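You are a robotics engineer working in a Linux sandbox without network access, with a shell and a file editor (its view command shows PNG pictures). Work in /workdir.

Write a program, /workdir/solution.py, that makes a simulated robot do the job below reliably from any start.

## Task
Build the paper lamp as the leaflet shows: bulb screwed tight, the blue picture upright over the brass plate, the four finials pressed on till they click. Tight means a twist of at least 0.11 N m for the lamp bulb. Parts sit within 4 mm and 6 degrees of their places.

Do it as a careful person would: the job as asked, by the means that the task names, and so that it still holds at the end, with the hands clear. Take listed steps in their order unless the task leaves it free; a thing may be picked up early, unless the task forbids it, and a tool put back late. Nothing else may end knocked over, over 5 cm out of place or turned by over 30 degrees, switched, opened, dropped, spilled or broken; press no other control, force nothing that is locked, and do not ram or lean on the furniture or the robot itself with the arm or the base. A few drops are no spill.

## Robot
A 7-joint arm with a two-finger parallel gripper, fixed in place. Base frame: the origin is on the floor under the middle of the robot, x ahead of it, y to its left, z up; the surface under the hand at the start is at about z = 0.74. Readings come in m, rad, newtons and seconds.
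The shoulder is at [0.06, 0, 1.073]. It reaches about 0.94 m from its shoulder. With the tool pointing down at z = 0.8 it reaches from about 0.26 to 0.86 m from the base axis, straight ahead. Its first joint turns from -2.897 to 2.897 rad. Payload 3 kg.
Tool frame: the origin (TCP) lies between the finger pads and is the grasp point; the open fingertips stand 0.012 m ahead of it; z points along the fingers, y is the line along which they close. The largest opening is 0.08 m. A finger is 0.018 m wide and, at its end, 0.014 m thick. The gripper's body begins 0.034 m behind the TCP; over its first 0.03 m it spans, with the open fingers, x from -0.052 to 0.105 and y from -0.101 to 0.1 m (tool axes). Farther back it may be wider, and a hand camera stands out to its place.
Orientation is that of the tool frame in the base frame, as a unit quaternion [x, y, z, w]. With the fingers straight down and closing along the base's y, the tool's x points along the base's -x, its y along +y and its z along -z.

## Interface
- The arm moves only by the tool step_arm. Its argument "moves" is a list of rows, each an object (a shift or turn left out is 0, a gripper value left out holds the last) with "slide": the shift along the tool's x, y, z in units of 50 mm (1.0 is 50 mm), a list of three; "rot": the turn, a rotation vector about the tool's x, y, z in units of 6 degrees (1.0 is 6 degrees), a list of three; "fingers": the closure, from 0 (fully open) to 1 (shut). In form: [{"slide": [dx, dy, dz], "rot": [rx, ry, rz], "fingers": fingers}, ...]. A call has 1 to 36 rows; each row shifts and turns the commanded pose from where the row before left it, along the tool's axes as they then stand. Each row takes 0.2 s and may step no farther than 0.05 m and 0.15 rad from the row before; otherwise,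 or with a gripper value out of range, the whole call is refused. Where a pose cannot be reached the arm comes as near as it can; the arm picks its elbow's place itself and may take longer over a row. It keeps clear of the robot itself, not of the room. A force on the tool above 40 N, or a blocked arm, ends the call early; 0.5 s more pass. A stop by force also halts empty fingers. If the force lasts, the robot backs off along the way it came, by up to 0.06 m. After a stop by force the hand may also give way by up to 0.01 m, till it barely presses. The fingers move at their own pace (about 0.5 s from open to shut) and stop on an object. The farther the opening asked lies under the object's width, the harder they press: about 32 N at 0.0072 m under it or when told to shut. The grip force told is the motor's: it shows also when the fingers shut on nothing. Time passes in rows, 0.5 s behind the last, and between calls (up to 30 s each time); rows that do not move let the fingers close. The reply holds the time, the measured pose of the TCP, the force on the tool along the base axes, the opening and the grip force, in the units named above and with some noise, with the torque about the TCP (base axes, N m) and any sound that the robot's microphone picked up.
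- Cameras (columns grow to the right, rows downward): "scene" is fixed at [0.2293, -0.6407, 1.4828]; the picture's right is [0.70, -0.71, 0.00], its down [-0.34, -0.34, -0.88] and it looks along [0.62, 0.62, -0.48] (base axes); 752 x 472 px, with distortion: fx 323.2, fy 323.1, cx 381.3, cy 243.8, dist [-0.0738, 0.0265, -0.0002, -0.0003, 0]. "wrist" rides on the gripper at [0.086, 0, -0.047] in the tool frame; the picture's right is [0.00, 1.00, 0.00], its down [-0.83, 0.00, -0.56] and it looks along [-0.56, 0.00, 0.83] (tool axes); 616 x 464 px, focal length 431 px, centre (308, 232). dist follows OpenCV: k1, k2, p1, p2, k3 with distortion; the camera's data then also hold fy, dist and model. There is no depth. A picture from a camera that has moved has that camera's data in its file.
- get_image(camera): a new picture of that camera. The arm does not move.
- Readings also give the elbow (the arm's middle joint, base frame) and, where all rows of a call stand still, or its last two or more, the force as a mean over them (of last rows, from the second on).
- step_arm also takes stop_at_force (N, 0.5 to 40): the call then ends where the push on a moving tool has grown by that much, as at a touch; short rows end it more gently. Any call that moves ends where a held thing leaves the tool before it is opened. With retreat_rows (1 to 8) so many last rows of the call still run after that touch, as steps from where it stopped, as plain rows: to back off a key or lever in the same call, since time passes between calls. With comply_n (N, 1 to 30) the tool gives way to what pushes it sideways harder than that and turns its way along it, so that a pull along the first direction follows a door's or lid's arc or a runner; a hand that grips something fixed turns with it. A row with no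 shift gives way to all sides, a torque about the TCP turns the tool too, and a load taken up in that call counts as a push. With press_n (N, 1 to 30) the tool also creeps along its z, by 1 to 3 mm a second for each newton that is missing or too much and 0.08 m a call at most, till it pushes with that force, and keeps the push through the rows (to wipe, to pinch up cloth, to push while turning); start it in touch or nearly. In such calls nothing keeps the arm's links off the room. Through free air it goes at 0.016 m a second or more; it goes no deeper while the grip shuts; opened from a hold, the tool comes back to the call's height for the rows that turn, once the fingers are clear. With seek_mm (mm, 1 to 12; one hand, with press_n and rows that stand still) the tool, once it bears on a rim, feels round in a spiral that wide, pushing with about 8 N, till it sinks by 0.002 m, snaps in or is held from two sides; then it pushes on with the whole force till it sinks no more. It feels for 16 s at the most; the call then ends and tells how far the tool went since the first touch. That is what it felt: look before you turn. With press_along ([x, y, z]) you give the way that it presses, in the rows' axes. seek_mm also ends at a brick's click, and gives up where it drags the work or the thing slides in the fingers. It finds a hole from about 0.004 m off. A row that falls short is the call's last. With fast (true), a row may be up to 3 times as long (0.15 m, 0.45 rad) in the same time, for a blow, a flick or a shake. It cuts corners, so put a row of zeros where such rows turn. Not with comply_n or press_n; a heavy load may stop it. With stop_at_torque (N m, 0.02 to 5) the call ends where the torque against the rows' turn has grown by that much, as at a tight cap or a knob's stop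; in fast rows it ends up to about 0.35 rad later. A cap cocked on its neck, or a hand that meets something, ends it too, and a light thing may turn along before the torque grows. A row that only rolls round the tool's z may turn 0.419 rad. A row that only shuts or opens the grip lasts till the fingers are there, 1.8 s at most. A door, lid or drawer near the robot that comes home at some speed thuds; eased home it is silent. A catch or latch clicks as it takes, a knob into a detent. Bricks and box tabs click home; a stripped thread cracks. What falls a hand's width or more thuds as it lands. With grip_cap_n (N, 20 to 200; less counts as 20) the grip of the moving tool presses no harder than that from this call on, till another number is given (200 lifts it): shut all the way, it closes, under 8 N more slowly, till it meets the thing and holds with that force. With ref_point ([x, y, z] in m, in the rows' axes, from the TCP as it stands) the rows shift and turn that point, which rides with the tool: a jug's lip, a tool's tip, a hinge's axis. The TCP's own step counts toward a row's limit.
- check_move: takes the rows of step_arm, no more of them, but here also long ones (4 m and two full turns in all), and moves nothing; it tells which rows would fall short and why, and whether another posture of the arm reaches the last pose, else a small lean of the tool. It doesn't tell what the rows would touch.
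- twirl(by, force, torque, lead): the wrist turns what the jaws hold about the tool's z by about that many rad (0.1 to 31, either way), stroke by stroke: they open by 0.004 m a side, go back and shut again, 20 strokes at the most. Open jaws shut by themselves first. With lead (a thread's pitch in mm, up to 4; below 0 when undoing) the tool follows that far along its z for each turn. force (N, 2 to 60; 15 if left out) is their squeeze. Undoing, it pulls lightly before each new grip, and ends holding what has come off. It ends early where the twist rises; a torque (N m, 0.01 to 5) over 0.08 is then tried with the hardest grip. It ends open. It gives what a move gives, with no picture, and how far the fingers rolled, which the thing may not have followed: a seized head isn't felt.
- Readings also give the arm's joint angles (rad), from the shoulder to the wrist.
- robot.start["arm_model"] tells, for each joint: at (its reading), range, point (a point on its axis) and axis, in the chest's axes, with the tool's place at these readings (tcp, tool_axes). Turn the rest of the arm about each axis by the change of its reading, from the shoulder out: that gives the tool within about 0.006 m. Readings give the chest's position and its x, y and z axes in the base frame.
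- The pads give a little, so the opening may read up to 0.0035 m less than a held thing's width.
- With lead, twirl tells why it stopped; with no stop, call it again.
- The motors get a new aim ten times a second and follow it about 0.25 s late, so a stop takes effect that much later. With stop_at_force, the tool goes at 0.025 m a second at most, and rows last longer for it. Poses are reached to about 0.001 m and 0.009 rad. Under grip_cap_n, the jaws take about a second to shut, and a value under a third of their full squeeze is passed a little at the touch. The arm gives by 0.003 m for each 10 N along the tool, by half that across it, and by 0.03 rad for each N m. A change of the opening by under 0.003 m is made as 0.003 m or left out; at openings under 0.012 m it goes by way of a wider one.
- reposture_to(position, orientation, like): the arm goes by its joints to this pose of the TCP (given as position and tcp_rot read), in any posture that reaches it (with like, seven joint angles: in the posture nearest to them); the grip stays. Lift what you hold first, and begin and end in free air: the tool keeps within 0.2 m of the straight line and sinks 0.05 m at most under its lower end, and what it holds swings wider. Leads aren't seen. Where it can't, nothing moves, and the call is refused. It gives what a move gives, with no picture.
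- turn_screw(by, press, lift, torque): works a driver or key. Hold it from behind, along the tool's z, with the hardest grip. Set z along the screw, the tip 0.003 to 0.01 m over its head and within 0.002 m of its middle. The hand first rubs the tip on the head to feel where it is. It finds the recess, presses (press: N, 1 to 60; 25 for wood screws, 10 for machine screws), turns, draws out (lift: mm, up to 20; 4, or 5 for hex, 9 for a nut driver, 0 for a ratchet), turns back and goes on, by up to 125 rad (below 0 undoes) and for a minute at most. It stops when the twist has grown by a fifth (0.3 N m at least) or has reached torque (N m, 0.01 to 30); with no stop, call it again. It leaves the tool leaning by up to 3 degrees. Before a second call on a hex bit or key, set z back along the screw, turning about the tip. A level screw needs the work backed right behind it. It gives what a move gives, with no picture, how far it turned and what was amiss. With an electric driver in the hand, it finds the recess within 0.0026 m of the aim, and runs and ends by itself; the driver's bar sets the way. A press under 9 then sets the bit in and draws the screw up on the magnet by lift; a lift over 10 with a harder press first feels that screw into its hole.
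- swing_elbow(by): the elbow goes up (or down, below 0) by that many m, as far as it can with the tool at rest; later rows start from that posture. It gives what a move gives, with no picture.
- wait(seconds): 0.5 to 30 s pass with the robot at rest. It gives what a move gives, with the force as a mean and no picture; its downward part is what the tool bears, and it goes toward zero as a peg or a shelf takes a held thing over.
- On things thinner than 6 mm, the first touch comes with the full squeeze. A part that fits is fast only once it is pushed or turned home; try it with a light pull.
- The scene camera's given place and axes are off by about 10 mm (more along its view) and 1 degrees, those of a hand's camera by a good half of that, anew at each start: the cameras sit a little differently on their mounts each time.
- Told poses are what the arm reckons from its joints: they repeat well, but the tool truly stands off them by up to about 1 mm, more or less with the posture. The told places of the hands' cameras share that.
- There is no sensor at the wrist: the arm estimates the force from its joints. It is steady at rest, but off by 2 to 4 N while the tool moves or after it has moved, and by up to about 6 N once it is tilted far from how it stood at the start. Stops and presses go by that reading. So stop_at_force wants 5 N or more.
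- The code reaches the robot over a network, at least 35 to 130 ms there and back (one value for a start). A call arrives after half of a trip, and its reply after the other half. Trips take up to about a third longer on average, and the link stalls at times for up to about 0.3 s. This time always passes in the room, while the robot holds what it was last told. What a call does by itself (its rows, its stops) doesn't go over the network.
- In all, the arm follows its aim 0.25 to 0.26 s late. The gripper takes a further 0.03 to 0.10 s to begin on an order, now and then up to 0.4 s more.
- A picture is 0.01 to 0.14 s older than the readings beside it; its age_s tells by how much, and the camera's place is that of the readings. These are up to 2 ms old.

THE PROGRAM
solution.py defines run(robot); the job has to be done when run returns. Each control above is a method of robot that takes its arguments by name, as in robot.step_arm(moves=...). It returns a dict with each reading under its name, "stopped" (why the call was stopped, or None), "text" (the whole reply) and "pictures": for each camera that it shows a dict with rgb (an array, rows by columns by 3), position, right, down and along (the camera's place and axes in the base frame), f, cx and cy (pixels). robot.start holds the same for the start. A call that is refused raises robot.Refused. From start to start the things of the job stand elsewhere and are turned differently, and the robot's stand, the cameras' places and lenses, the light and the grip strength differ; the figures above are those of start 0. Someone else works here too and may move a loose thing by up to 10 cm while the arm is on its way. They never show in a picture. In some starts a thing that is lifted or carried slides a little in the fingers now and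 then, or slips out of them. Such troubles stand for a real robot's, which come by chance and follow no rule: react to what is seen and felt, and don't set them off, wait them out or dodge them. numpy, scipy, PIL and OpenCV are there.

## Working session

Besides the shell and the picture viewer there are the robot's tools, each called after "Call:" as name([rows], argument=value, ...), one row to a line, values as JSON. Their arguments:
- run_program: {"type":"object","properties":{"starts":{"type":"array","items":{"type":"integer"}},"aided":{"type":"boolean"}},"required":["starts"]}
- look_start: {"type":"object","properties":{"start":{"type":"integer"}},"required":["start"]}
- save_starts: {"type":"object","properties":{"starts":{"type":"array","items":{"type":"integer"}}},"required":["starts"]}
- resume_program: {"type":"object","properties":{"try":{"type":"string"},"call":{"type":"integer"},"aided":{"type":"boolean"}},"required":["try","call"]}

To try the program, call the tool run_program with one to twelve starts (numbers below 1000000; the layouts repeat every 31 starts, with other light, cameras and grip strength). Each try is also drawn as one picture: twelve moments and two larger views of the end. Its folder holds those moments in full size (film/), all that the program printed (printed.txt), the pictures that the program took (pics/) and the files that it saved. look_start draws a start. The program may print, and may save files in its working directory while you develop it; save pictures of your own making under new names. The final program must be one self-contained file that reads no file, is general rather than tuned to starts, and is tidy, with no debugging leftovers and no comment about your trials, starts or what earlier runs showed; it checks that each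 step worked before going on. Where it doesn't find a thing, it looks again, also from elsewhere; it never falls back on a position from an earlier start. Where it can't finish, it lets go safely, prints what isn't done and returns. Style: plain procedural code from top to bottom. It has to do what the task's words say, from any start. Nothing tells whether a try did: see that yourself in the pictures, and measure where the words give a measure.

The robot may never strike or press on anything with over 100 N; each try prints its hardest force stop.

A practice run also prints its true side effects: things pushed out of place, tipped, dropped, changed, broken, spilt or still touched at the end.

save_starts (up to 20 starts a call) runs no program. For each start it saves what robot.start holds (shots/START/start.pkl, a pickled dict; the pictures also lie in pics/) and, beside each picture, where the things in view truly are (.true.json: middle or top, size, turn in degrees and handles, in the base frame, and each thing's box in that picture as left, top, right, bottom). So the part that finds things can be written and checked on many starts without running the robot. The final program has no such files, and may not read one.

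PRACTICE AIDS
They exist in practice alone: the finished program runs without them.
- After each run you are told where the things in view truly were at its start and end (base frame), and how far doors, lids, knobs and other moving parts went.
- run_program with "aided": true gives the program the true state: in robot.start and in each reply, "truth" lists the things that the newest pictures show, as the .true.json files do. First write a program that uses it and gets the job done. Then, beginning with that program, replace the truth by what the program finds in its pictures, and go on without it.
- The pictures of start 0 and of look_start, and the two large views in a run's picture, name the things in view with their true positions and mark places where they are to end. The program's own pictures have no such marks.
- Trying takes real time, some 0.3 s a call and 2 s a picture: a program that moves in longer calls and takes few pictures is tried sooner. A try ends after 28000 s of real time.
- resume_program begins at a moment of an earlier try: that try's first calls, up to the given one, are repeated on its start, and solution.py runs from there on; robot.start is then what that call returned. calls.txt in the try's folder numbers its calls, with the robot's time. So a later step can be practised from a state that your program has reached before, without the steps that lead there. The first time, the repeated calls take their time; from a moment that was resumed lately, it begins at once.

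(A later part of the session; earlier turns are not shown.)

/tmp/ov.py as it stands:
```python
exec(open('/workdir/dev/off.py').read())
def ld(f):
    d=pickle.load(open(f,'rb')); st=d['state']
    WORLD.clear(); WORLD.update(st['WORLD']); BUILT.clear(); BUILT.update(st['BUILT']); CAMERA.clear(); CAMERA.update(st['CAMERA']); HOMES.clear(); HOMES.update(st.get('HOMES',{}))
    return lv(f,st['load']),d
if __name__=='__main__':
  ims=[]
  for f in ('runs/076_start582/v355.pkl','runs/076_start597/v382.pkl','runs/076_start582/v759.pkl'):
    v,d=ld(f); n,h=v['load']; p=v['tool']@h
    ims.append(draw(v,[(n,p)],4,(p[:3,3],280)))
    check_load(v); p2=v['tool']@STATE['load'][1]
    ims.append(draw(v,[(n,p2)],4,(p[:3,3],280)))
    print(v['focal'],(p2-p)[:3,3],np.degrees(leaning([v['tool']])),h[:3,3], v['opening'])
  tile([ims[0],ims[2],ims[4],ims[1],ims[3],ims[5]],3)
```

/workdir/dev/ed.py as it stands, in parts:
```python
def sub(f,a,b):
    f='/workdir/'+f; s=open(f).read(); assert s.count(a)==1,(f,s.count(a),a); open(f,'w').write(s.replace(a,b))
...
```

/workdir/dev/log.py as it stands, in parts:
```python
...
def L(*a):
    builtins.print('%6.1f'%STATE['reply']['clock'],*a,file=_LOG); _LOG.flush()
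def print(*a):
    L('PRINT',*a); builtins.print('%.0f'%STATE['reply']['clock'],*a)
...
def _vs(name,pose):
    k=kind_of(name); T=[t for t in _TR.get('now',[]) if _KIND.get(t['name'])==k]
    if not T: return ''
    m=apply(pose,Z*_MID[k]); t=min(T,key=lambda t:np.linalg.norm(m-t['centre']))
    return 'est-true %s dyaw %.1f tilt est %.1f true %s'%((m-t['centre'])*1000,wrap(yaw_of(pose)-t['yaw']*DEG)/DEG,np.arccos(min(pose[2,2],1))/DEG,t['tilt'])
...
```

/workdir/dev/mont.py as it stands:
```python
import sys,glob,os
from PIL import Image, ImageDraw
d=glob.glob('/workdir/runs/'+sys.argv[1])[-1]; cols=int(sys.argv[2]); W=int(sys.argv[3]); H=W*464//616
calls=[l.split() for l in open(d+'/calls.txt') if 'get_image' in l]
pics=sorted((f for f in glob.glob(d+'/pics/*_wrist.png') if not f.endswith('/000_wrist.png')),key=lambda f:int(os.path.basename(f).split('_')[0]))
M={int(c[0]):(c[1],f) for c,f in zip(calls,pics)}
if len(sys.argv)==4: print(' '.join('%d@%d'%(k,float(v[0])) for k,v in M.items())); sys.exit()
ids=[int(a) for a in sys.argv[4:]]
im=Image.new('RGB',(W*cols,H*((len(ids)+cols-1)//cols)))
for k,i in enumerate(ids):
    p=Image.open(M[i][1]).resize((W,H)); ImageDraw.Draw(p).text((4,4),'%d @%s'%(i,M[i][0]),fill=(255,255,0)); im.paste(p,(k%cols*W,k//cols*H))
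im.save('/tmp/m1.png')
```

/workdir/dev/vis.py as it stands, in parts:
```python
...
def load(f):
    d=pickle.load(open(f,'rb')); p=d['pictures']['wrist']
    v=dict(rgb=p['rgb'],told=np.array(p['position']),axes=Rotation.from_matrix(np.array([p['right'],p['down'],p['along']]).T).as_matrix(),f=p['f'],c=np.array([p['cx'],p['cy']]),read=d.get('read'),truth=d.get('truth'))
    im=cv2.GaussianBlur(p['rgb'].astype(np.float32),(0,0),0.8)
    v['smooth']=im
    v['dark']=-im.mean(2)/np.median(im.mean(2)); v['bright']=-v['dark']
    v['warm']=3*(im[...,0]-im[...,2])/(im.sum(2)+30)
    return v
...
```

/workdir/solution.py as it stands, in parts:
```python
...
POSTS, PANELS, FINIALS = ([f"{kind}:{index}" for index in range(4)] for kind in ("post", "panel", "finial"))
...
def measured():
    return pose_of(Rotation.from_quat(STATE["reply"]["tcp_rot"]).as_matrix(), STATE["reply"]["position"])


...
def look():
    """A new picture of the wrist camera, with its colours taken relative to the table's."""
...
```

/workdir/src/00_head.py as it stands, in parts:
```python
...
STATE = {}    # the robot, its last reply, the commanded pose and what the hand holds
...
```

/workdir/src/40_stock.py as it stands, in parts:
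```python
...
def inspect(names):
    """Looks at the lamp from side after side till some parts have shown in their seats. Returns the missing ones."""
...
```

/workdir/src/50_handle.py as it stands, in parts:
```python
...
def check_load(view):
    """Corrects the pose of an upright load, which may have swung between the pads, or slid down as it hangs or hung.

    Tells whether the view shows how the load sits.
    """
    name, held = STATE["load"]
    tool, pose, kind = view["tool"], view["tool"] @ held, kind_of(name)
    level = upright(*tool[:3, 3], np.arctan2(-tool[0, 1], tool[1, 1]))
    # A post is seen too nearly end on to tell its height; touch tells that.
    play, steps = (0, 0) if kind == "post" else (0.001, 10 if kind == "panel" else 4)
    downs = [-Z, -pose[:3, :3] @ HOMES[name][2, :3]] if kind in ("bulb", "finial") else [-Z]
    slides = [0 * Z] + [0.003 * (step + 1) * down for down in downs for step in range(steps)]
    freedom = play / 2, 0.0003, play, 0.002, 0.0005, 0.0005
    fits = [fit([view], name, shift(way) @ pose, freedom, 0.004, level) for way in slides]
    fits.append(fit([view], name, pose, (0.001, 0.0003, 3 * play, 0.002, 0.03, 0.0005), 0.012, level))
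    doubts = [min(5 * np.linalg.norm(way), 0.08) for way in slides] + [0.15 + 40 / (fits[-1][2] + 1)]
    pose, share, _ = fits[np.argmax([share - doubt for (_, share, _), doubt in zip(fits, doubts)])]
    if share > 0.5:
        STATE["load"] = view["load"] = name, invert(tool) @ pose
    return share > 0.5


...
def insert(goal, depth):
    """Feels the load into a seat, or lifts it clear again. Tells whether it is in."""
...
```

```bash
cd /workdir && python3 - <<'E'
import sys; sys.path.insert(0,'/workdir/dev')
from ed import *
import inspect; print(inspect.getsource(sub))
E
```

```text
def sub(f,a,b):
    f='/workdir/'+f; s=open(f).read(); assert s.count(a)==1,(f,s.count(a),a); open(f,'w').write(s.replace(a,b))
```

```bash
cd /workdir && python3 - <<'E'
import sys; sys.path.insert(0,'/workdir/dev')
from ed import *
sub('src/50_handle.py','''    doubts = [min(5 * np.linalg.norm(way), 0.08) for way in slides] + [0.15 + 40 / (fits[-1][2] + 1)]
''','''    # The little that shows of a finial looks much the same from a bit farther off, so a level slide has to be plain.
    doubts = [min(5 * np.linalg.norm(way), 0.08) + 0.3 * (kind == "finial" and np.linalg.norm(way[:2]) > 0.002)
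              for way in slides] + [0.15 + 40 / (fits[-1][2] + 1)]
''')
E
cat > /tmp/ev2.py <<'E'
__name__='x'
exec(open('/tmp/ov.py').read())
res={**pickle.load(open('/tmp/ev0.pk','rb')),**pickle.load(open('/tmp/ev1.pk','rb'))}
n=0;un=0
for f,r in sorted(res.items()):
    F=r['R'][0]; s=np.array([x[1] for x in F])
    d=np.array([min(5*np.linalg.norm(w),0.08)+0.3*(np.linalg.norm(w[:2])>0.002) for w in r['slides']]+[0.15+40/(F[-1][2]+1)])
    i=np.argmax(s-d); un+=s[i]<=0.5
    if (np.abs(F[i][0]).max()>0.003 or s[i]<=0.5) and '057' not in f: print(f,'p%.0f'%r['pitch'],i,(F[i][0]*1000).round(1),s.round(2),r['tr'] and (r['tr'][0]*1000).round(1))
print(len(res),un)
for f in ('runs/076_start582/v355.pkl','runs/076_start597/v382.pkl','runs/029_start331/v485.pkl','runs/030_start357/v434.pkl'):
    v,d=ld(f); p=v['tool']@v['load'][1]; print(check_load(v),((v['tool']@STATE['load'][1])-p)[:3,3]*1000)
E
python3 /tmp/ev2.py
```

```text
runs/025_start223/v398.pkl p-0 6 [-0.  -0.1 -6.8] [0.29 0.75 0.89 0.87 0.84 0.74 0.89 0.88 0.84 0.54] [-0.9 -1.7 -5.2]
runs/029_start331/v485.pkl p-90 6 [-6.   0.1 -0.1] [0.32 0.14 0.07 0.04 0.35 0.62 0.73 0.45 0.64 0.46] None
runs/030_start349/v355.pkl p45 2 [-0.  -0.  -7.8] [0.61 0.56 0.64 0.64 0.64 0.56 0.65 0.63 0.46 0.77] None
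runs/030_start357/v434.pkl p75 7 [ 8.5 -0.1  2.6] [0.42 0.48 0.5  0.39 0.33 0.56 0.83 0.85 0.54 0.54] None
runs/056_start545/v380.pkl p-75 2 [-0.5 -0.1 -5.2] [0.52 0.48 0.59 0.36 0.47 0.37 0.42 0.28 0.37 0.55] [ 1.  -1.1 -2.9]
runs/076_start582/v693.pkl p-0 6 [ 0.2  0.1 -4.5] [0.5  0.62 0.67 0.17 0.25 0.63 0.68 0.2  0.24 0.64] None
524 5
True [ 0.0002 -0.0158  1.3207]
True [ 0.028  -0.0056  1.8767]
True [ 0.9829 -5.9541 -0.0861]
True [0.5132 8.4842 2.6363]
```

```bash
cd /workdir && cat src/*.py > solution.py && awk 'length>120' solution.py | wc -l && python3 -m py_compile solution.py && python3 - <<'E'
import re,ast
s=open('/workdir/solution.py').read()
t=ast.parse(s)
names=[n.name for n in t.body if isinstance(n,(ast.FunctionDef,ast.ClassDef))]+[x.id for n in t.body if isinstance(n,ast.Assign) for tg in n.targets for x in ast.walk(tg) if isinstance(x,ast.Name)]
print([n for n in names if len(re.findall(r'\b'+n+r'\b',s))<2])
print(re.findall(r'open\(|pickle|truth|savez|imwrite',s), len(s.split('\n')))
E
cp solution.py keep/final_077.py; cp -r src keep/src_077; md5sum solution.py; df -h /workdir | tail -1
```

```text
0
['run']
[] 1773
f53887c40eca71a99ac6d50224c99e94  solution.py
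/dev/vda        252G   20G   62G  25% /
```

Call:
run_program(starts=[604,605,606,607,608,609,610,611,612,613,614,615])

```text
start 604: the program ran to its end; ended at 1620 s after 953 calls; force stops 0; side effects: none; picture: runs/077_start604/film.png
truly, at the start (base frame, m): paper lamp base middle [0.65, 0.153, 0.767], turned 4.0 degrees; lamp post middle [0.7, 0.515, 0.847], turned 0.0 degrees; lamp post middle [0.7, 0.465, 0.847], turned -90.0 degrees; lamp post middle [0.7, 0.415, 0.847], turned 90.0 degrees; lamp post middle [0.7, 0.365, 0.847], turned 180.0 degrees; white lattice panel middle [0.713, -0.12, 0.825], turned -90.0 degrees; white lattice panel middle [0.663, -0.12, 0.825], turned -90.0 degrees; white lattice panel middle [0.617, -0.12, 0.825], turned -90.0 degrees; blue picture panel middle [0.563, -0.12, 0.825], turned -90.0 degrees; lamp top frame middle [0.565, 0.459, 0.769], turned -77.0 degrees; lamp bulb middle [0.777, -0.027, 0.755], turned -107.0 degrees; brass finial middle [0.576, -0.029, 0.749], turned -157.0 degrees; brass finial middle [0.774, 0.333, 0.749], turned 172.0 degrees; brass finial middle [0.505, 0.163, 0.749], turned -30.0 degrees; brass finial middle [0.498, 0.095, 0.749], turned -119.0 degrees
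truly, at the end (base frame, m): paper lamp base middle [0.65, 0.153, 0.767], turned 4.0 degrees; lamp post middle [0.594, 0.089, 0.858], turned 4.0 degrees; lamp post middle [0.587, 0.209, 0.857], turned -86.0 degrees; lamp post middle [0.718, -0.007, 0.779], turned -84.0 degrees; lamp post middle [0.706, 0.217, 0.858], turned -179.0 degrees; white lattice panel middle [0.783, 0.133, 0.76], turned -178.0 degrees; white lattice panel middle [0.591, 0.149, 0.853], turned -86.0 degrees; white lattice panel middle [0.647, 0.213, 0.853], turned -176.0 degrees; blue picture panel middle [0.654, 0.104, 0.853], turned 16.0 degrees; lamp top frame middle [0.649, 0.153, 0.963], turned -176.0 degrees; brass finial middle [0.576, -0.029, 0.749], turned -157.0 degrees; brass finial middle [0.706, 0.217, 0.962], turned 103.0 degrees; brass finial middle [0.505, 0.163, 0.749], turned -30.0 degrees; brass finial middle [0.68, 0.098, 0.783], turned 94.0 degrees; paper lamp leaflet middle [0.933, 0.07, 0.873], turned -92.0 degrees
Trouble: the panel is not fast in its seat.
Trouble: the next part is not to be seen, or not to be got at.
Trouble: the finial is not fast in its seat.
Trouble: the finial is not fast in its seat.
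Trouble: the finial is not fast in its seat.
Trouble: the finial is not fast in its seat.
Trouble: the finial is not fast in its seat.
Trouble: the finial slipped out of the fingers.
Not done: the finial 1 is not in place; the finial 2 is not in place; the finial 3 is not in place.

start 605: the program ran to its end; ended at 874 s after 494 calls; force stops 0; side effects: none; picture: runs/077_start605/film.png
truly, at the start (base frame, m): paper lamp base middle [0.559, 0.125, 0.767], turned -2.0 degrees; lamp post middle [0.7, 0.465, 0.847], turned 0.0 degrees; lamp post middle [0.7, 0.415, 0.847], turned -90.0 degrees; lamp post middle [0.7, 0.365, 0.847], turned 90.0 degrees; lamp post middle [0.7, 0.315, 0.847], turned 180.0 degrees; white lattice panel middle [0.713, -0.17, 0.825], turned -90.0 degrees; white lattice panel middle [0.663, -0.17, 0.825], turned -90.0 degrees; white lattice panel middle [0.617, -0.17, 0.825], turned -90.0 degrees; blue picture panel middle [0.563, -0.17, 0.825], turned -90.0 degrees; lamp top frame middle [0.55, 0.42, 0.769], turned -152.0 degrees; lamp bulb middle [0.424, 0.015, 0.755], turned 46.0 degrees; brass finial middle [0.698, 0.235, 0.749], turned -164.0 degrees; brass finial middle [0.67, -0.037, 0.749], turned -99.0 degrees; brass finial middle [0.438, 0.164, 0.749], turned -54.0 degrees; brass finial middle [0.687, 0.163, 0.749], turned 150.0 degrees
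truly, at the end (base frame, m): paper lamp base middle [0.558, 0.124, 0.767], turned -3.0 degrees; lamp post middle [0.495, 0.066, 0.857], turned -3.0 degrees; lamp post middle [0.501, 0.186, 0.857], turned -93.0 degrees; lamp post middle [0.615, 0.06, 0.858], turned 87.0 degrees; lamp post middle [0.621, 0.18, 0.857], turned 177.0 degrees; white lattice panel middle [0.618, 0.12, 0.853], turned 87.0 degrees; white lattice panel middle [0.56, 0.183, 0.853], turned 177.0 degrees; white lattice panel middle [0.498, 0.127, 0.853], turned -93.0 degrees; blue picture panel middle [0.555, 0.063, 0.853], turned -3.0 degrees; lamp top frame middle [0.559, 0.123, 0.963], turned 177.0 degrees; brass finial middle [0.501, 0.186, 0.962], turned 75.0 degrees; brass finial middle [0.615, 0.06, 0.962], turned -53.0 degrees; brass finial middle [0.621, 0.18, 0.962], turned 31.0 degrees; brass finial middle [0.495, 0.066, 0.962], turned -77.0 degrees
The lamp is built.

start 606: the program ran to its end; ended at 1062 s after 559 calls; force stops 0; side effects: none; picture: runs/077_start606/film.png
truly, at the start (base frame, m): paper lamp base middle [0.77, 0.195, 0.767], turned 102.0 degrees; lamp post middle [0.75, 0.515, 0.847], turned 0.0 degrees; lamp post middle [0.75, 0.465, 0.847], turned -90.0 degrees; lamp post middle [0.75, 0.415, 0.847], turned 90.0 degrees; lamp post middle [0.75, 0.365, 0.847], turned 180.0 degrees; white lattice panel middle [0.763, -0.12, 0.825], turned -90.0 degrees; white lattice panel middle [0.713, -0.12, 0.825], turned -90.0 degrees; white lattice panel middle [0.667, -0.12, 0.825], turned -90.0 degrees; blue picture panel middle [0.613, -0.12, 0.825], turned -90.0 degrees; lamp top frame middle [0.613, 0.454, 0.769], turned 62.0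 degrees; lamp bulb middle [0.891, -0.158, 0.755], turned -16.0 degrees; brass finial middle [0.478, 0.401, 0.749], turned -48.0 degrees; brass finial middle [0.759, 0.02, 0.749], turned 152.0 degrees; brass finial middle [0.731, -0.029, 0.749], turned 47.0 degrees; brass finial middle [0.644, 0.046, 0.749], turned -4.0 degrees
truly, at the end (base frame, m): paper lamp base middle [0.704, 0.185, 0.767], turned 109.0 degrees; lamp post middle [0.627, 0.223, 0.857], turned -71.0 degrees; lamp post middle [0.741, 0.262, 0.858], turned -161.0 degrees; lamp post middle [0.666, 0.109, 0.857], turned 19.0 degrees; lamp post middle [0.78, 0.147, 0.857], turned 109.0 degrees; white lattice panel middle [0.723, 0.129, 0.853], turned 19.0 degrees; white lattice panel middle [0.684, 0.243, 0.853], turned -161.0 degrees; white lattice panel middle [0.646, 0.167, 0.853], turned -71.0 degrees; blue picture panel middle [0.76, 0.205, 0.853], turned 109.0 degrees; lamp top frame middle [0.703, 0.185, 0.963], turned 109.0 degrees; lamp bulb middle [0.704, 0.185, 0.807], turned 117.0 degrees; brass finial middle [0.741, 0.262, 0.962], turned 109.0 degrees; brass finial middle [0.78, 0.147, 0.962], turned -56.0 degrees; brass finial middle [0.666, 0.109, 0.962], turned -65.0 degrees; brass finial middle [0.627, 0.223, 0.962], turned 161.0 degrees
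Trouble: the fingers did not get hold of the finial.
The lamp is built.

start 607: the program ran to its end; ended at 927 s after 471 calls; force stops 0; side effects: none; picture: runs/077_start607/film.png
truly, at the start (base frame, m): paper lamp base middle [0.532, 0.285, 0.767], turned 166.0 degrees; lamp post middle [0.7, 0.515, 0.847], turned 0.0 degrees; lamp post middle [0.7, 0.465, 0.847], turned -90.0 degrees; lamp post middle [0.7, 0.415, 0.847], turned 90.0 degrees; lamp post middle [0.7, 0.365, 0.847], turned 180.0 degrees; white lattice panel middle [0.713, -0.12, 0.825], turned -90.0 degrees; white lattice panel middle [0.663, -0.12, 0.825], turned -90.0 degrees; white lattice panel middle [0.617, -0.12, 0.825], turned -90.0 degrees; blue picture panel middle [0.563, -0.12, 0.825], turned -90.0 degrees; lamp top frame middle [0.498, 0.554, 0.769], turned 143.0 degrees; lamp bulb middle [0.62, 0.141, 0.755], turned 157.0 degrees; brass finial middle [0.505, -0.058, 0.749], turned 168.0 degrees; brass finial middle [0.65, 0.449, 0.749], turned 157.0 degrees; brass finial middle [0.533, 0.106, 0.749], turned 45.0 degrees; brass finial middle [0.702, 0.303, 0.749], turned -10.0 degrees
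truly, at the end (base frame, m): paper lamp base middle [0.503, 0.261, 0.767], turned 166.0 degrees; lamp post middle [0.431, 0.216, 0.857], turned -13.0 degrees; lamp post middle [0.459, 0.333, 0.857], turned -104.0 degrees; lamp post middle [0.548, 0.188, 0.857], turned 77.0 degrees; lamp post middle [0.576, 0.305, 0.857], turned 166.0 degrees; white lattice panel middle [0.561, 0.246, 0.853], turned 76.0 degrees; white lattice panel middle [0.488, 0.202, 0.853], turned -14.0 degrees; white lattice panel middle [0.445, 0.275, 0.853], turned -104.0 degrees; blue picture panel middle [0.518, 0.318, 0.853], turned 166.0 degrees; lamp top frame middle [0.504, 0.261, 0.963], turned 167.0 degrees; lamp bulb middle [0.503, 0.261, 0.807], turned 91.0 degrees; brass finial middle [0.548, 0.188, 0.962], turned -80.0 degrees; brass finial middle [0.576, 0.305, 0.962], turned 98.0 degrees; brass finial middle [0.459, 0.333, 0.962], turned 150.0 degrees; brass finial middle [0.431, 0.216, 0.962], turned -70.0 degrees
The lamp is built.

start 608: the program ran to its end; ended at 1064 s after 601 calls; force stops 0; side effects: none; picture: runs/077_start608/film.png
truly, at the start (base frame, m): paper lamp base middle [0.755, 0.107, 0.767], turned -90.0 degrees; lamp post middle [0.7, 0.465, 0.847], turned 0.0 degrees; lamp post middle [0.7, 0.415, 0.847], turned -90.0 degrees; lamp post middle [0.7, 0.365, 0.847], turned 90.0 degrees; lamp post middle [0.7, 0.315, 0.847], turned 180.0 degrees; white lattice panel middle [0.713, -0.17, 0.825], turned -90.0 degrees; white lattice panel middle [0.663, -0.17, 0.825], turned -90.0 degrees; white lattice panel middle [0.617, -0.17, 0.825], turned -90.0 degrees; blue picture panel middle [0.563, -0.17, 0.825], turned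 -90.0 degrees; lamp top frame middle [0.539, 0.514, 0.769], turned 95.0 degrees; lamp bulb middle [0.584, 0.05, 0.755], turned -103.0 degrees; brass finial middle [0.549, 0.273, 0.749], turned 122.0 degrees; brass finial middle [0.564, -0.037, 0.749], turned 166.0 degrees; brass finial middle [0.432, 0.166, 0.749], turned 144.0 degrees; brass finial middle [0.604, 0.142, 0.749], turned -140.0 degrees
truly, at the end (base frame, m): paper lamp base middle [0.718, 0.106, 0.767], turned -83.0 degrees; lamp post middle [0.666, 0.039, 0.857], turned 7.0 degrees; lamp post middle [0.651, 0.158, 0.857], turned -81.0 degrees; lamp post middle [0.785, 0.055, 0.857], turned 97.0 degrees; lamp post middle [0.77, 0.174, 0.857], turned -172.0 degrees; white lattice panel middle [0.777, 0.115, 0.853], turned 98.0 degrees; white lattice panel middle [0.71, 0.166, 0.853], turned -172.0 degrees; white lattice panel middle [0.726, 0.048, 0.853], turned 8.0 degrees; blue picture panel middle [0.659, 0.099, 0.853], turned -83.0 degrees; lamp top frame middle [0.717, 0.106, 0.963], turned 97.0 degrees; lamp bulb middle [0.718, 0.106, 0.807], turned 123.0 degrees; brass finial middle [0.785, 0.055, 0.962], turned -85.0 degrees; brass finial middle [0.666, 0.039, 0.962], turned -105.0 degrees; brass finial middle [0.651, 0.158, 0.962], turned 119.0 degrees; brass finial middle [0.77, 0.174, 0.962], turned -66.0 degrees
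Trouble: the post has slid down to its peg.
Trouble: the panel slipped out of the fingers.
Trouble: the frame slipped out of the fingers.
The lamp is built.

start 609: the program ran to its end; ended at 917 s after 494 calls; force stops 0; side effects: none; picture: runs/077_start609/film.png
truly, at the start (base frame, m): paper lamp base middle [0.714, 0.198, 0.767], turned -92.0 degrees; lamp post middle [0.75, 0.465, 0.847], turned 0.0 degrees; lamp post middle [0.75, 0.415, 0.847], turned -90.0 degrees; lamp post middle [0.75, 0.365, 0.847], turned 90.0 degrees; lamp post middle [0.75, 0.315, 0.847], turned 180.0 degrees; white lattice panel middle [0.763, -0.17, 0.825], turned -90.0 degrees; white lattice panel middle [0.713, -0.17, 0.825], turned -90.0 degrees; white lattice panel middle [0.667, -0.17, 0.825], turned -90.0 degrees; blue picture panel middle [0.613, -0.17, 0.825], turned -90.0 degrees; lamp top frame middle [0.629, 0.498, 0.769], turned 174.0 degrees; lamp bulb middle [0.485, -0.019, 0.755], turned -24.0 degrees; brass finial middle [0.537, 0.224, 0.749], turned 173.0 degrees; brass finial middle [0.595, 0.219, 0.749], turned -51.0 degrees; brass finial middle [0.663, -0.004, 0.749], turned -79.0 degrees; brass finial middle [0.509, 0.288, 0.749], turned -76.0 degrees
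truly, at the end (base frame, m): paper lamp base middle [0.705, 0.172, 0.767], turned -84.0 degrees; lamp post middle [0.651, 0.106, 0.857], turned 6.0 degrees; lamp post middle [0.638, 0.226, 0.857], turned -84.0 degrees; lamp post middle [0.77, 0.118, 0.857], turned 96.0 degrees; lamp post middle [0.758, 0.237, 0.857], turned -174.0 degrees; white lattice panel middle [0.764, 0.178, 0.853], turned 96.0 degrees; white lattice panel middle [0.698, 0.231, 0.853], turned -174.0 degrees; white lattice panel middle [0.71, 0.113, 0.853], turned 6.0 degrees; blue picture panel middle [0.644, 0.167, 0.853], turned -84.0 degrees; lamp top frame middle [0.704, 0.172, 0.963], turned 95.0 degrees; lamp bulb middle [0.705, 0.172, 0.807], turned 123.0 degrees; brass finial middle [0.77, 0.118, 0.962], turned -81.0 degrees; brass finial middle [0.638, 0.226, 0.962], turned 103.0 degrees; brass finial middle [0.758, 0.237, 0.962], turned -43.0 degrees; brass finial middle [0.651, 0.106, 0.962], turned -109.0 degrees
The lamp is built.

start 610: the program ran to its end; ended at 1042 s after 562 calls; force stops 0; side effects: none; picture: runs/077_start610/film.png
truly, at the start (base frame, m): paper lamp base middle [0.83, -0.027, 0.767], turned -102.0 degrees; lamp post middle [0.8, 0.415, 0.847], turned 0.0 degrees; lamp post middle [0.8, 0.365, 0.847], turned -90.0 degrees; lamp post middle [0.8, 0.315, 0.847], turned 90.0 degrees; lamp post middle [0.8, 0.265, 0.847], turned 180.0 degrees; white lattice panel middle [0.813, -0.22, 0.825], turned -90.0 degrees; white lattice panel middle [0.763, -0.22, 0.825], turned -90.0 degrees; white lattice panel middle [0.717, -0.22, 0.825], turned -90.0 degrees; blue picture panel middle [0.663, -0.22, 0.825], turned -90.0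 degrees; lamp top frame middle [0.629, 0.412, 0.769], turned 158.0 degrees; lamp bulb middle [0.926, -0.18, 0.755], turned -22.0 degrees; brass finial middle [0.851, 0.12, 0.749], turned 57.0 degrees; brass finial middle [0.761, 0.157, 0.749], turned -9.0 degrees; brass finial middle [0.567, 0.241, 0.749], turned -114.0 degrees; brass finial middle [0.598, -0.187, 0.749], turned -174.0 degrees
truly, at the end (base frame, m): paper lamp base middle [0.721, -0.027, 0.767], turned -110.0 degrees; lamp post middle [0.644, -0.063, 0.857], turned -21.0 degrees; lamp post middle [0.685, 0.05, 0.857], turned -108.0 degrees; lamp post middle [0.757, -0.103, 0.857], turned 70.0 degrees; lamp post middle [0.798, 0.01, 0.857], turned 160.0 degrees; white lattice panel middle [0.7, -0.083, 0.853], turned -19.0 degrees; white lattice panel middle [0.741, 0.03, 0.853], turned 160.0 degrees; white lattice panel middle [0.777, -0.047, 0.853], turned 70.0 degrees; blue picture panel middle [0.665, -0.007, 0.853], turned -110.0 degrees; lamp top frame middle [0.721, -0.027, 0.963], turned 70.0 degrees; brass finial middle [0.757, -0.103, 0.962], turned -80.0 degrees; brass finial middle [0.685, 0.05, 0.962], turned 105.0 degrees; brass finial middle [0.644, -0.063, 0.962], turned -130.0 degrees; brass finial middle [0.798, 0.01, 0.962], turned -60.0 degrees
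Trouble: the bulb is not where it should be.
The lamp is built.

start 611: the program ran to its end; ended at 938 s after 521 calls; force stops 0; side effects: none; picture: runs/077_start611/film.png
truly, at the start (base frame, m): paper lamp base middle [0.763, 0.05, 0.767], turned -153.0 degrees; lamp post middle [0.8, 0.415, 0.847], turned 0.0 degrees; lamp post middle [0.8, 0.365, 0.847], turned -90.0 degrees; lamp post middle [0.8, 0.315, 0.847], turned 90.0 degrees; lamp post middle [0.8, 0.265, 0.847], turned 180.0 degrees; white lattice panel middle [0.813, -0.22, 0.825], turned -90.0 degrees; white lattice panel middle [0.763, -0.22, 0.825], turned -90.0 degrees; white lattice panel middle [0.717, -0.22, 0.825], turned -90.0 degrees; blue picture panel middle [0.663, -0.22, 0.825], turned -90.0 degrees; lamp top frame middle [0.661, 0.422, 0.769], turned 1.0 degrees; lamp bulb middle [0.608, -0.009, 0.755], turned -37.0 degrees; brass finial middle [0.623, 0.133, 0.749], turned -89.0 degrees; brass finial middle [0.639, 0.307, 0.749], turned 74.0 degrees; brass finial middle [0.585, 0.183, 0.749], turned 59.0 degrees; brass finial middle [0.715, 0.243, 0.749], turned -132.0 degrees
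truly, at the end (base frame, m): paper lamp base middle [0.725, 0.053, 0.767], turned -146.0 degrees; lamp post middle [0.642, 0.069, 0.857], turned -57.0 degrees; lamp post middle [0.71, -0.031, 0.858], turned 34.0 degrees; lamp post middle [0.741, 0.137, 0.857], turned -145.0 degrees; lamp post middle [0.809, 0.037, 0.858], turned 124.0 degrees; white lattice panel middle [0.676, 0.019, 0.853], turned -56.0 degrees; white lattice panel middle [0.775, 0.088, 0.853], turned 124.0 degrees; white lattice panel middle [0.76, 0.004, 0.853], turned 34.0 degrees; blue picture panel middle [0.691, 0.102, 0.853], turned -146.0 degrees; lamp top frame middle [0.725, 0.053, 0.963], turned 34.0 degrees; lamp bulb middle [0.725, 0.053, 0.807], turned 102.0 degrees; brass finial middle [0.642, 0.069, 0.962], turned 132.0 degrees; brass finial middle [0.71, -0.03, 0.962], turned -103.0 degrees; brass finial middle [0.741, 0.137, 0.962], turned 123.0 degrees; brass finial middle [0.809, 0.037, 0.962], turned -98.0 degrees
The lamp is built.

start 612: the program ran to its end; ended at 912 s after 509 calls; force stops 0; side effects: none; picture: runs/077_start612/film.png
truly, at the start (base frame, m): paper lamp base middle [0.733, 0.07, 0.767], turned -179.0 degrees; lamp post middle [0.8, 0.415, 0.847], turned 0.0 degrees; lamp post middle [0.8, 0.365, 0.847], turned -90.0 degrees; lamp post middle [0.8, 0.315, 0.847], turned 90.0 degrees; lamp post middle [0.8, 0.265, 0.847], turned 180.0 degrees; white lattice panel middle [0.813, -0.22, 0.825], turned -90.0 degrees; white lattice panel middle [0.763, -0.22, 0.825], turned -90.0 degrees; white lattice panel middle [0.717, -0.22, 0.825], turned -90.0 degrees; blue picture panel middle [0.663, -0.22, 0.825], turned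 -90.0 degrees; lamp top frame middle [0.608, 0.477, 0.769], turned 107.0 degrees; lamp bulb middle [0.62, -0.043, 0.755], turned 135.0 degrees; brass finial middle [0.761, 0.337, 0.749], turned 84.0 degrees; brass finial middle [0.673, 0.251, 0.749], turned 109.0 degrees; brass finial middle [0.708, 0.306, 0.749], turned -169.0 degrees; brass finial middle [0.538, 0.106, 0.749], turned -18.0 degrees
truly, at the end (base frame, m): paper lamp base middle [0.725, 0.072, 0.767], turned 179.0 degrees; lamp post middle [0.664, 0.013, 0.857], turned -1.0 degrees; lamp post middle [0.667, 0.133, 0.858], turned -91.0 degrees; lamp post middle [0.785, 0.011, 0.858], turned 89.0 degrees; lamp post middle [0.786, 0.131, 0.857], turned 179.0 degrees; white lattice panel middle [0.666, 0.073, 0.853], turned -91.0 degrees; white lattice panel middle [0.726, 0.012, 0.853], turned -1.0 degrees; white lattice panel middle [0.786, 0.071, 0.853], turned 89.0 degrees; blue picture panel middle [0.727, 0.132, 0.853], turned 179.0 degrees; lamp top frame middle [0.725, 0.072, 0.963], turned -1.0 degrees; brass finial middle [0.667, 0.133, 0.962], turned 139.0 degrees; brass finial middle [0.785, 0.011, 0.962], turned -93.0 degrees; brass finial middle [0.786, 0.131, 0.962], turned 114.0 degrees; brass finial middle [0.664, 0.013, 0.962], turned -112.0 degrees
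Trouble: the bulb has moved.
The lamp is built.

start 613: the program ran to its end; ended at 820 s after 446 calls; force stops 0; side effects: none; picture: runs/077_start613/film.png
truly, at the start (base frame, m): paper lamp base middle [0.699, 0.164, 0.767], turned 39.0 degrees; lamp post middle [0.7, 0.515, 0.847], turned 0.0 degrees; lamp post middle [0.7, 0.465, 0.847], turned -90.0 degrees; lamp post middle [0.7, 0.415, 0.847], turned 90.0 degrees; lamp post middle [0.7, 0.365, 0.847], turned 180.0 degrees; white lattice panel middle [0.713, -0.12, 0.825], turned -90.0 degrees; white lattice panel middle [0.663, -0.12, 0.825], turned -90.0 degrees; white lattice panel middle [0.617, -0.12, 0.825], turned -90.0 degrees; blue picture panel middle [0.563, -0.12, 0.825], turned -90.0 degrees; lamp top frame middle [0.522, 0.572, 0.769], turned -94.0 degrees; lamp bulb middle [0.501, -0.204, 0.755], turned 9.0 degrees; brass finial middle [0.753, 0.017, 0.749], turned 18.0 degrees; brass finial middle [0.425, 0.283, 0.749], turned 115.0 degrees; brass finial middle [0.583, 0.003, 0.749], turned 121.0 degrees; brass finial middle [0.439, 0.086, 0.749], turned -1.0 degrees
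truly, at the end (base frame, m): paper lamp base middle [0.697, 0.164, 0.767], turned 37.0 degrees; lamp post middle [0.613, 0.176, 0.857], turned -53.0 degrees; lamp post middle [0.709, 0.249, 0.857], turned -143.0 degrees; lamp post middle [0.686, 0.081, 0.857], turned 37.0 degrees; lamp post middle [0.781, 0.152, 0.857], turned 127.0 degrees; white lattice panel middle [0.744, 0.201, 0.853], turned 127.0 degrees; white lattice panel middle [0.66, 0.212, 0.853], turned -143.0 degrees; white lattice panel middle [0.648, 0.128, 0.853], turned -52.0 degrees; blue picture panel middle [0.734, 0.117, 0.853], turned 37.0 degrees; lamp top frame middle [0.697, 0.164, 0.963], turned -142.0 degrees; lamp bulb middle [0.697, 0.164, 0.807], turned 122.0 degrees; brass finial middle [0.686, 0.081, 0.962], turned -106.0 degrees; brass finial middle [0.781, 0.152, 0.962], turned -73.0 degrees; brass finial middle [0.613, 0.176, 0.962], turned 152.0 degrees; brass finial middle [0.709, 0.249, 0.962], turned 129.0 degrees; paper lamp leaflet middle [0.933, 0.214, 0.873], turned -90.0 degrees
The lamp is built.

start 614: the program ran to its end; ended at 868 s after 478 calls; force stops 0; side effects: none; picture: runs/077_start614/film.png
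truly, at the start (base frame, m): paper lamp base middle [0.566, 0.188, 0.767], turned 25.0 degrees; lamp post middle [0.7, 0.465, 0.847], turned 0.0 degrees; lamp post middle [0.7, 0.415, 0.847], turned -90.0 degrees; lamp post middle [0.7, 0.365, 0.847], turned 90.0 degrees; lamp post middle [0.7, 0.315, 0.847], turned 180.0 degrees; white lattice panel middle [0.713, -0.17, 0.825], turned -90.0 degrees; white lattice panel middle [0.663, -0.17, 0.825], turned -90.0 degrees; white lattice panel middle [0.617, -0.17, 0.825], turned -90.0 degrees; blue picture panel middle [0.563, -0.17, 0.825], turned -90.0 degrees; lamp top frame middle [0.541, 0.504, 0.769], turned -153.0 degrees; lamp bulb middle [0.468, 0.006, 0.755], turned 173.0 degrees; brass finial middle [0.528, -0.064, 0.749], turned 161.0 degrees; brass finial middle [0.775, -0.083, 0.749], turned 56.0 degrees; brass finial middle [0.625, 0.01, 0.749], turned -125.0 degrees; brass finial middle [0.777, 0.087, 0.749], turned 159.0 degrees
truly, at the end (base frame, m): paper lamp base middle [0.565, 0.189, 0.767], turned 25.0 degrees; lamp post middle [0.536, 0.109, 0.857], turned 26.0 degrees; lamp post middle [0.486, 0.217, 0.857], turned -65.0 degrees; lamp post middle [0.645, 0.16, 0.857], turned 116.0 degrees; lamp post middle [0.594, 0.269, 0.857], turned -155.0 degrees; white lattice panel middle [0.619, 0.214, 0.853], turned 115.0 degrees; white lattice panel middle [0.539, 0.243, 0.853], turned -155.0 degrees; white lattice panel middle [0.51, 0.164, 0.853], turned -66.0 degrees; blue picture panel middle [0.59, 0.134, 0.853], turned 25.0 degrees; lamp top frame middle [0.566, 0.189, 0.963], turned -155.0 degrees; lamp bulb middle [0.565, 0.189, 0.807], turned -64.0 degrees; brass finial middle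 [0.594, 0.269, 0.962], turned 115.0 degrees; brass finial middle [0.536, 0.109, 0.962], turned -53.0 degrees; brass finial middle [0.486, 0.217, 0.962], turned 134.0 degrees; brass finial middle [0.645, 0.16, 0.962], turned -31.0 degrees
The lamp is built.

start 615: the program ran to its end; ended at 876 s after 488 calls; force stops 0; side effects: none; picture: runs/077_start615/film.png
truly, at the start (base frame, m): paper lamp base middle [0.76, 0.009, 0.767], turned 48.0 degrees; lamp post middle [0.75, 0.365, 0.847], turned 0.0 degrees; lamp post middle [0.75, 0.315, 0.847], turned -90.0 degrees; lamp post middle [0.75, 0.265, 0.847], turned 90.0 degrees; lamp post middle [0.75, 0.215, 0.847], turned 180.0 degrees; white lattice panel middle [0.763, -0.27, 0.825], turned -90.0 degrees; white lattice panel middle [0.713, -0.27, 0.825], turned -90.0 degrees; white lattice panel middle [0.667, -0.27, 0.825], turned -90.0 degrees; blue picture panel middle [0.613, -0.27, 0.825], turned -90.0 degrees; lamp top frame middle [0.612, 0.293, 0.769], turned 171.0 degrees; lamp bulb middle [0.587, -0.03, 0.755], turned 52.0 degrees; brass finial middle [0.612, 0.129, 0.749], turned 94.0 degrees; brass finial middle [0.475, 0.065, 0.749], turned -32.0 degrees; brass finial middle [0.483, -0.049, 0.749], turned -142.0 degrees; brass finial middle [0.685, -0.147, 0.749], turned -169.0 degrees
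truly, at the end (base frame, m): paper lamp base middle [0.727, 0.01, 0.767], turned 48.0 degrees; lamp post middle [0.643, 0.005, 0.857], turned -41.0 degrees; lamp post middle [0.723, 0.095, 0.858], turned -131.0 degrees; lamp post middle [0.733, -0.075, 0.857], turned 48.0 degrees; lamp post middle [0.813, 0.015, 0.857], turned 138.0 degrees; white lattice panel middle [0.769, 0.055, 0.853], turned 138.0 degrees; white lattice panel middle [0.683, 0.051, 0.853], turned -132.0 degrees; white lattice panel middle [0.689, -0.035, 0.853], turned -42.0 degrees; blue picture panel middle [0.773, -0.03, 0.853], turned 48.0 degrees; lamp top frame middle [0.727, 0.01, 0.963], turned -132.0 degrees; lamp bulb middle [0.727, 0.01, 0.807], turned 116.0 degrees; brass finial middle [0.643, 0.005, 0.962], turned -134.0 degrees; brass finial middle [0.733, -0.075, 0.962], turned -110.0 degrees; brass finial middle [0.723, 0.095, 0.962], turned 119.0 degrees; brass finial middle [0.813, 0.015, 0.962], turned -69.0 degrees
The lamp is built.
```

```bash
cd /workdir && md5sum solution.py && python3 dev/mont.py 077_start604 3 616 && sed -n '1,3p' runs/077_start604/calls.txt | cut -c1-200; grep -n -i -E "thud|pop|crack" runs/077_start604/calls.txt | cut -c1-200 | head
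```

```text
f53887c40eca71a99ac6d50224c99e94  solution.py
4@7 7@10 10@14 13@17 16@20 19@23 22@27 25@32 28@41 31@45 34@50 37@54 40@90 43@96 47@102 52@115 63@130 74@149 78@153 87@253 94@262 105@281 109@287 118@301 129@319 133@325 142@339 153@357 157@363 166@378 177@395 185@407 190@417 280@525 370@630 404@683 409@690 412@694 415@700 418@704 421@711 424@715 427@719 430@722 433@725 436@728 439@731 442@738 450@749 455@759 464@781 469@788 472@792 475@797 478@802 486@814 491@823 500@845 505@850 508@857 511@861 514@864 517@868 520@871 523@874 526@878 529@886 537@897 542@907 552@930 557@937 565@949 570@957 579@978 584@988 588@994 594@1001 598@1008 609@1026 614@1034 624@1050 645@1082 655@1101 685@1164 688@1167 691@1171 694@1174 697@1177 700@1180 703@1184 706@1191 709@1194 713@1201 720@1210 743@1264 746@1268 749@1271 752@1274 755@1277 758@1280 761@1284 764@1291 767@1294 771@1302 778@1311 801@1364 804@1367 807@1371 810@1374 813@1378 816@1381 819@1386 822@1392 825@1395 829@1404 836@1412 859@1472 862@1475 865@1479 868@1483 871@1486 874@1489 877@1493 880@1500 883@1503 887@1511 894@1519 917@1571 920@1574 923@1578 926@1581 929@1584 932@1588 935@1591 938@1598 941@1601 945@1610
1 1.0 s step_arm
2 5.6 s reposture_to
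3 6.9 s wait
```

View /workdir/runs/077_start604/film.png

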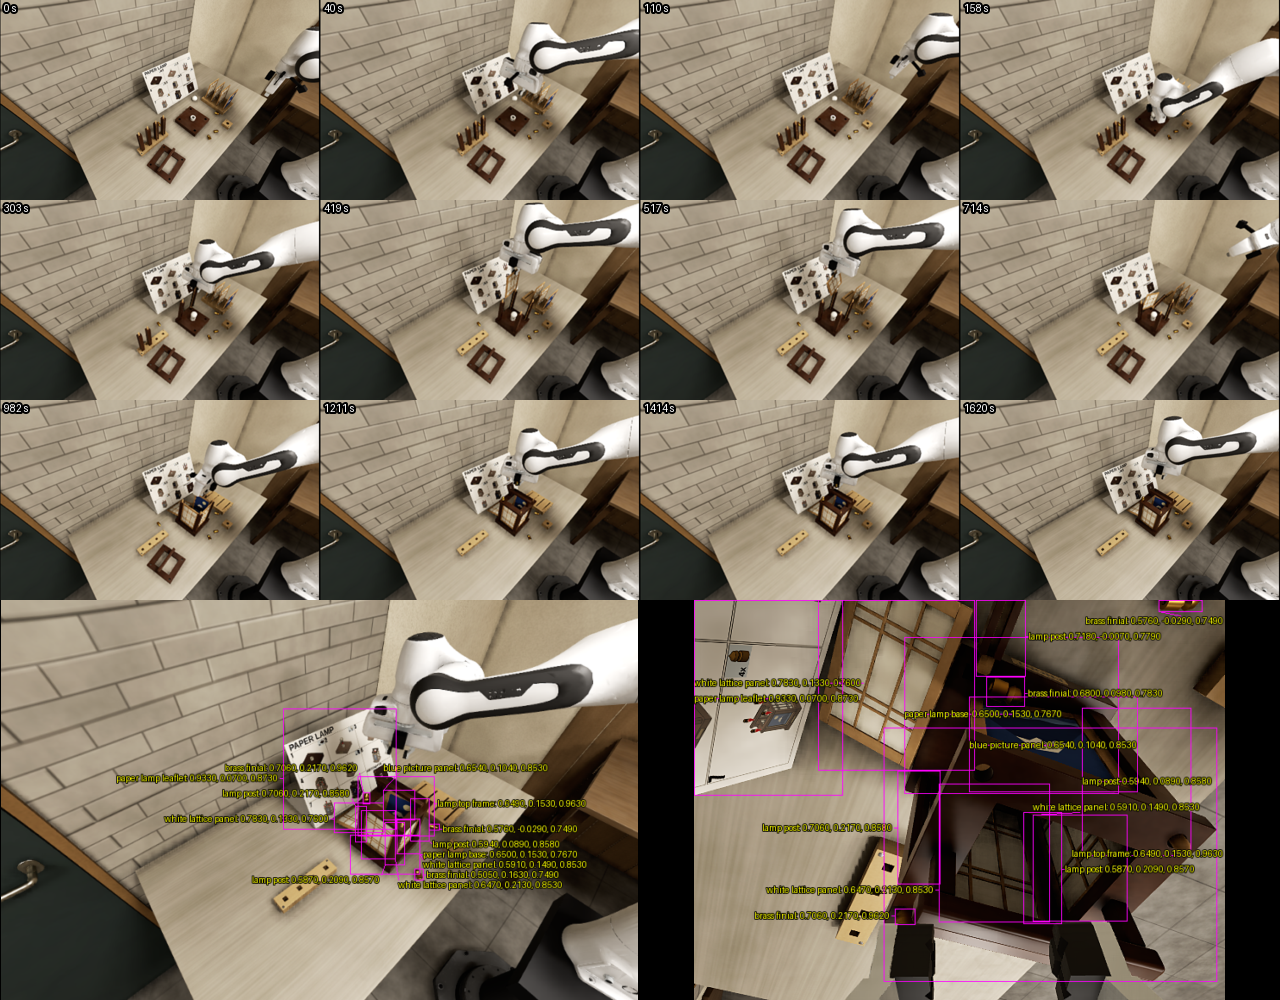

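```bash
cd /workdir && python3 dev/mont.py 077_start604 4 462 118 129 133 142 153 177 185 190 280 370 404 409; sed -n '118,130p;186,215p' runs/077_start604/calls.txt | cut -c1-100 | paste -sd' '
```

```text
118 301.0 s get_image 119 302.6 s step_arm 120 303.4 s step_arm 121 304.3 s step_arm 122 305.1 s step_arm 123 310.3 s step_arm 124 312.5 s step_arm 125 313.5 s step_arm 126 315.1 s step_arm 127 318.4 s reposture_to 128 319.7 s wait 129 319.8 s get_image 130 321.6 s step_arm 186 410.1 s step_arm 187 414.7 s reposture_to 188 415.7 s step_arm 189 417.0 s wait 190 417.1 s get_image 191 419.5 s step_arm 192 420.3 s step_arm 193 421.1 s step_arm 194 421.9 s step_arm 195 426.5 s step_arm 196 427.7 s step_arm 197 428.7 s step_arm 198 429.6 s step_arm 199 430.4 s step_arm 200 431.2 s step_arm 201 434.5 s step_arm 202 435.7 s step_arm 203 436.7 s step_arm 204 437.6 s step_arm 205 438.4 s step_arm 206 439.2 s step_arm 207 441.2 s step_arm 208 442.4 s step_arm 209 443.3 s step_arm 210 444.1 s step_arm 211 444.9 s step_arm 212 445.7 s step_arm 213 448.4 s step_arm 214 449.6 s step_arm 215 450.4 s step_arm
```

View /tmp/m1.png

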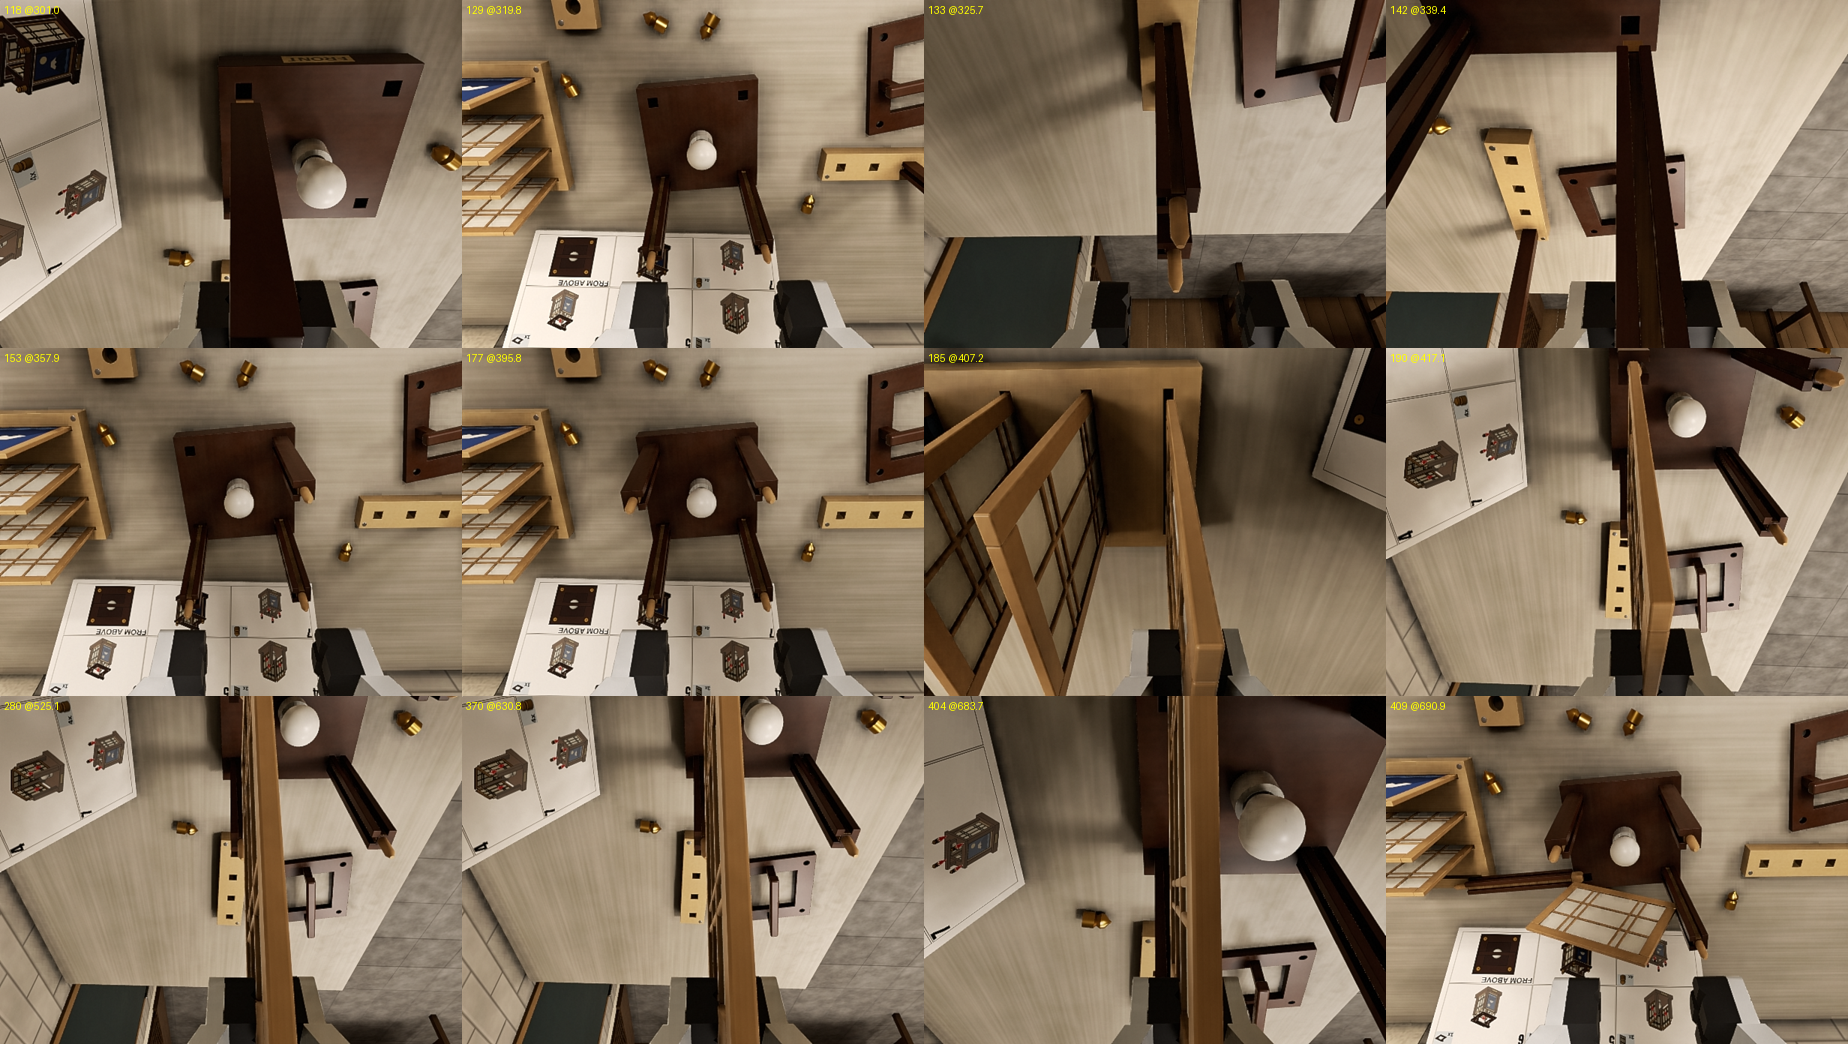

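```bash
cd /workdir && cat > dev/t604a.py <<'E'
_mount=mount
def mount(names,seats):
    _mount(names,seats)
    if names[0] in PANELS: raise SystemExit
_enter=enter
_nudge=nudge
def nudge(way,step=0.025,**o):
    r=_nudge(way,step,**o)
    if STATE['load'] and STATE['load'][0] in PANELS and o.get('stop_at_force')==5:
        look(); L('   tap',_vs(STATE['load'][0],measured()@STATE['load'][1]),[(np.array(t['centre'])*1000,t['tilt']) for t in _TR['now'] if t['name']=='lamp post' and t['centre'][0]>0.68])
    return r
_run2=run
def run(robot):
    with suppress(SystemExit): _run2(robot)
E
cat src/*.py dev/log.py dev/t604a.py > solution.py
```

```text
(no output)
```

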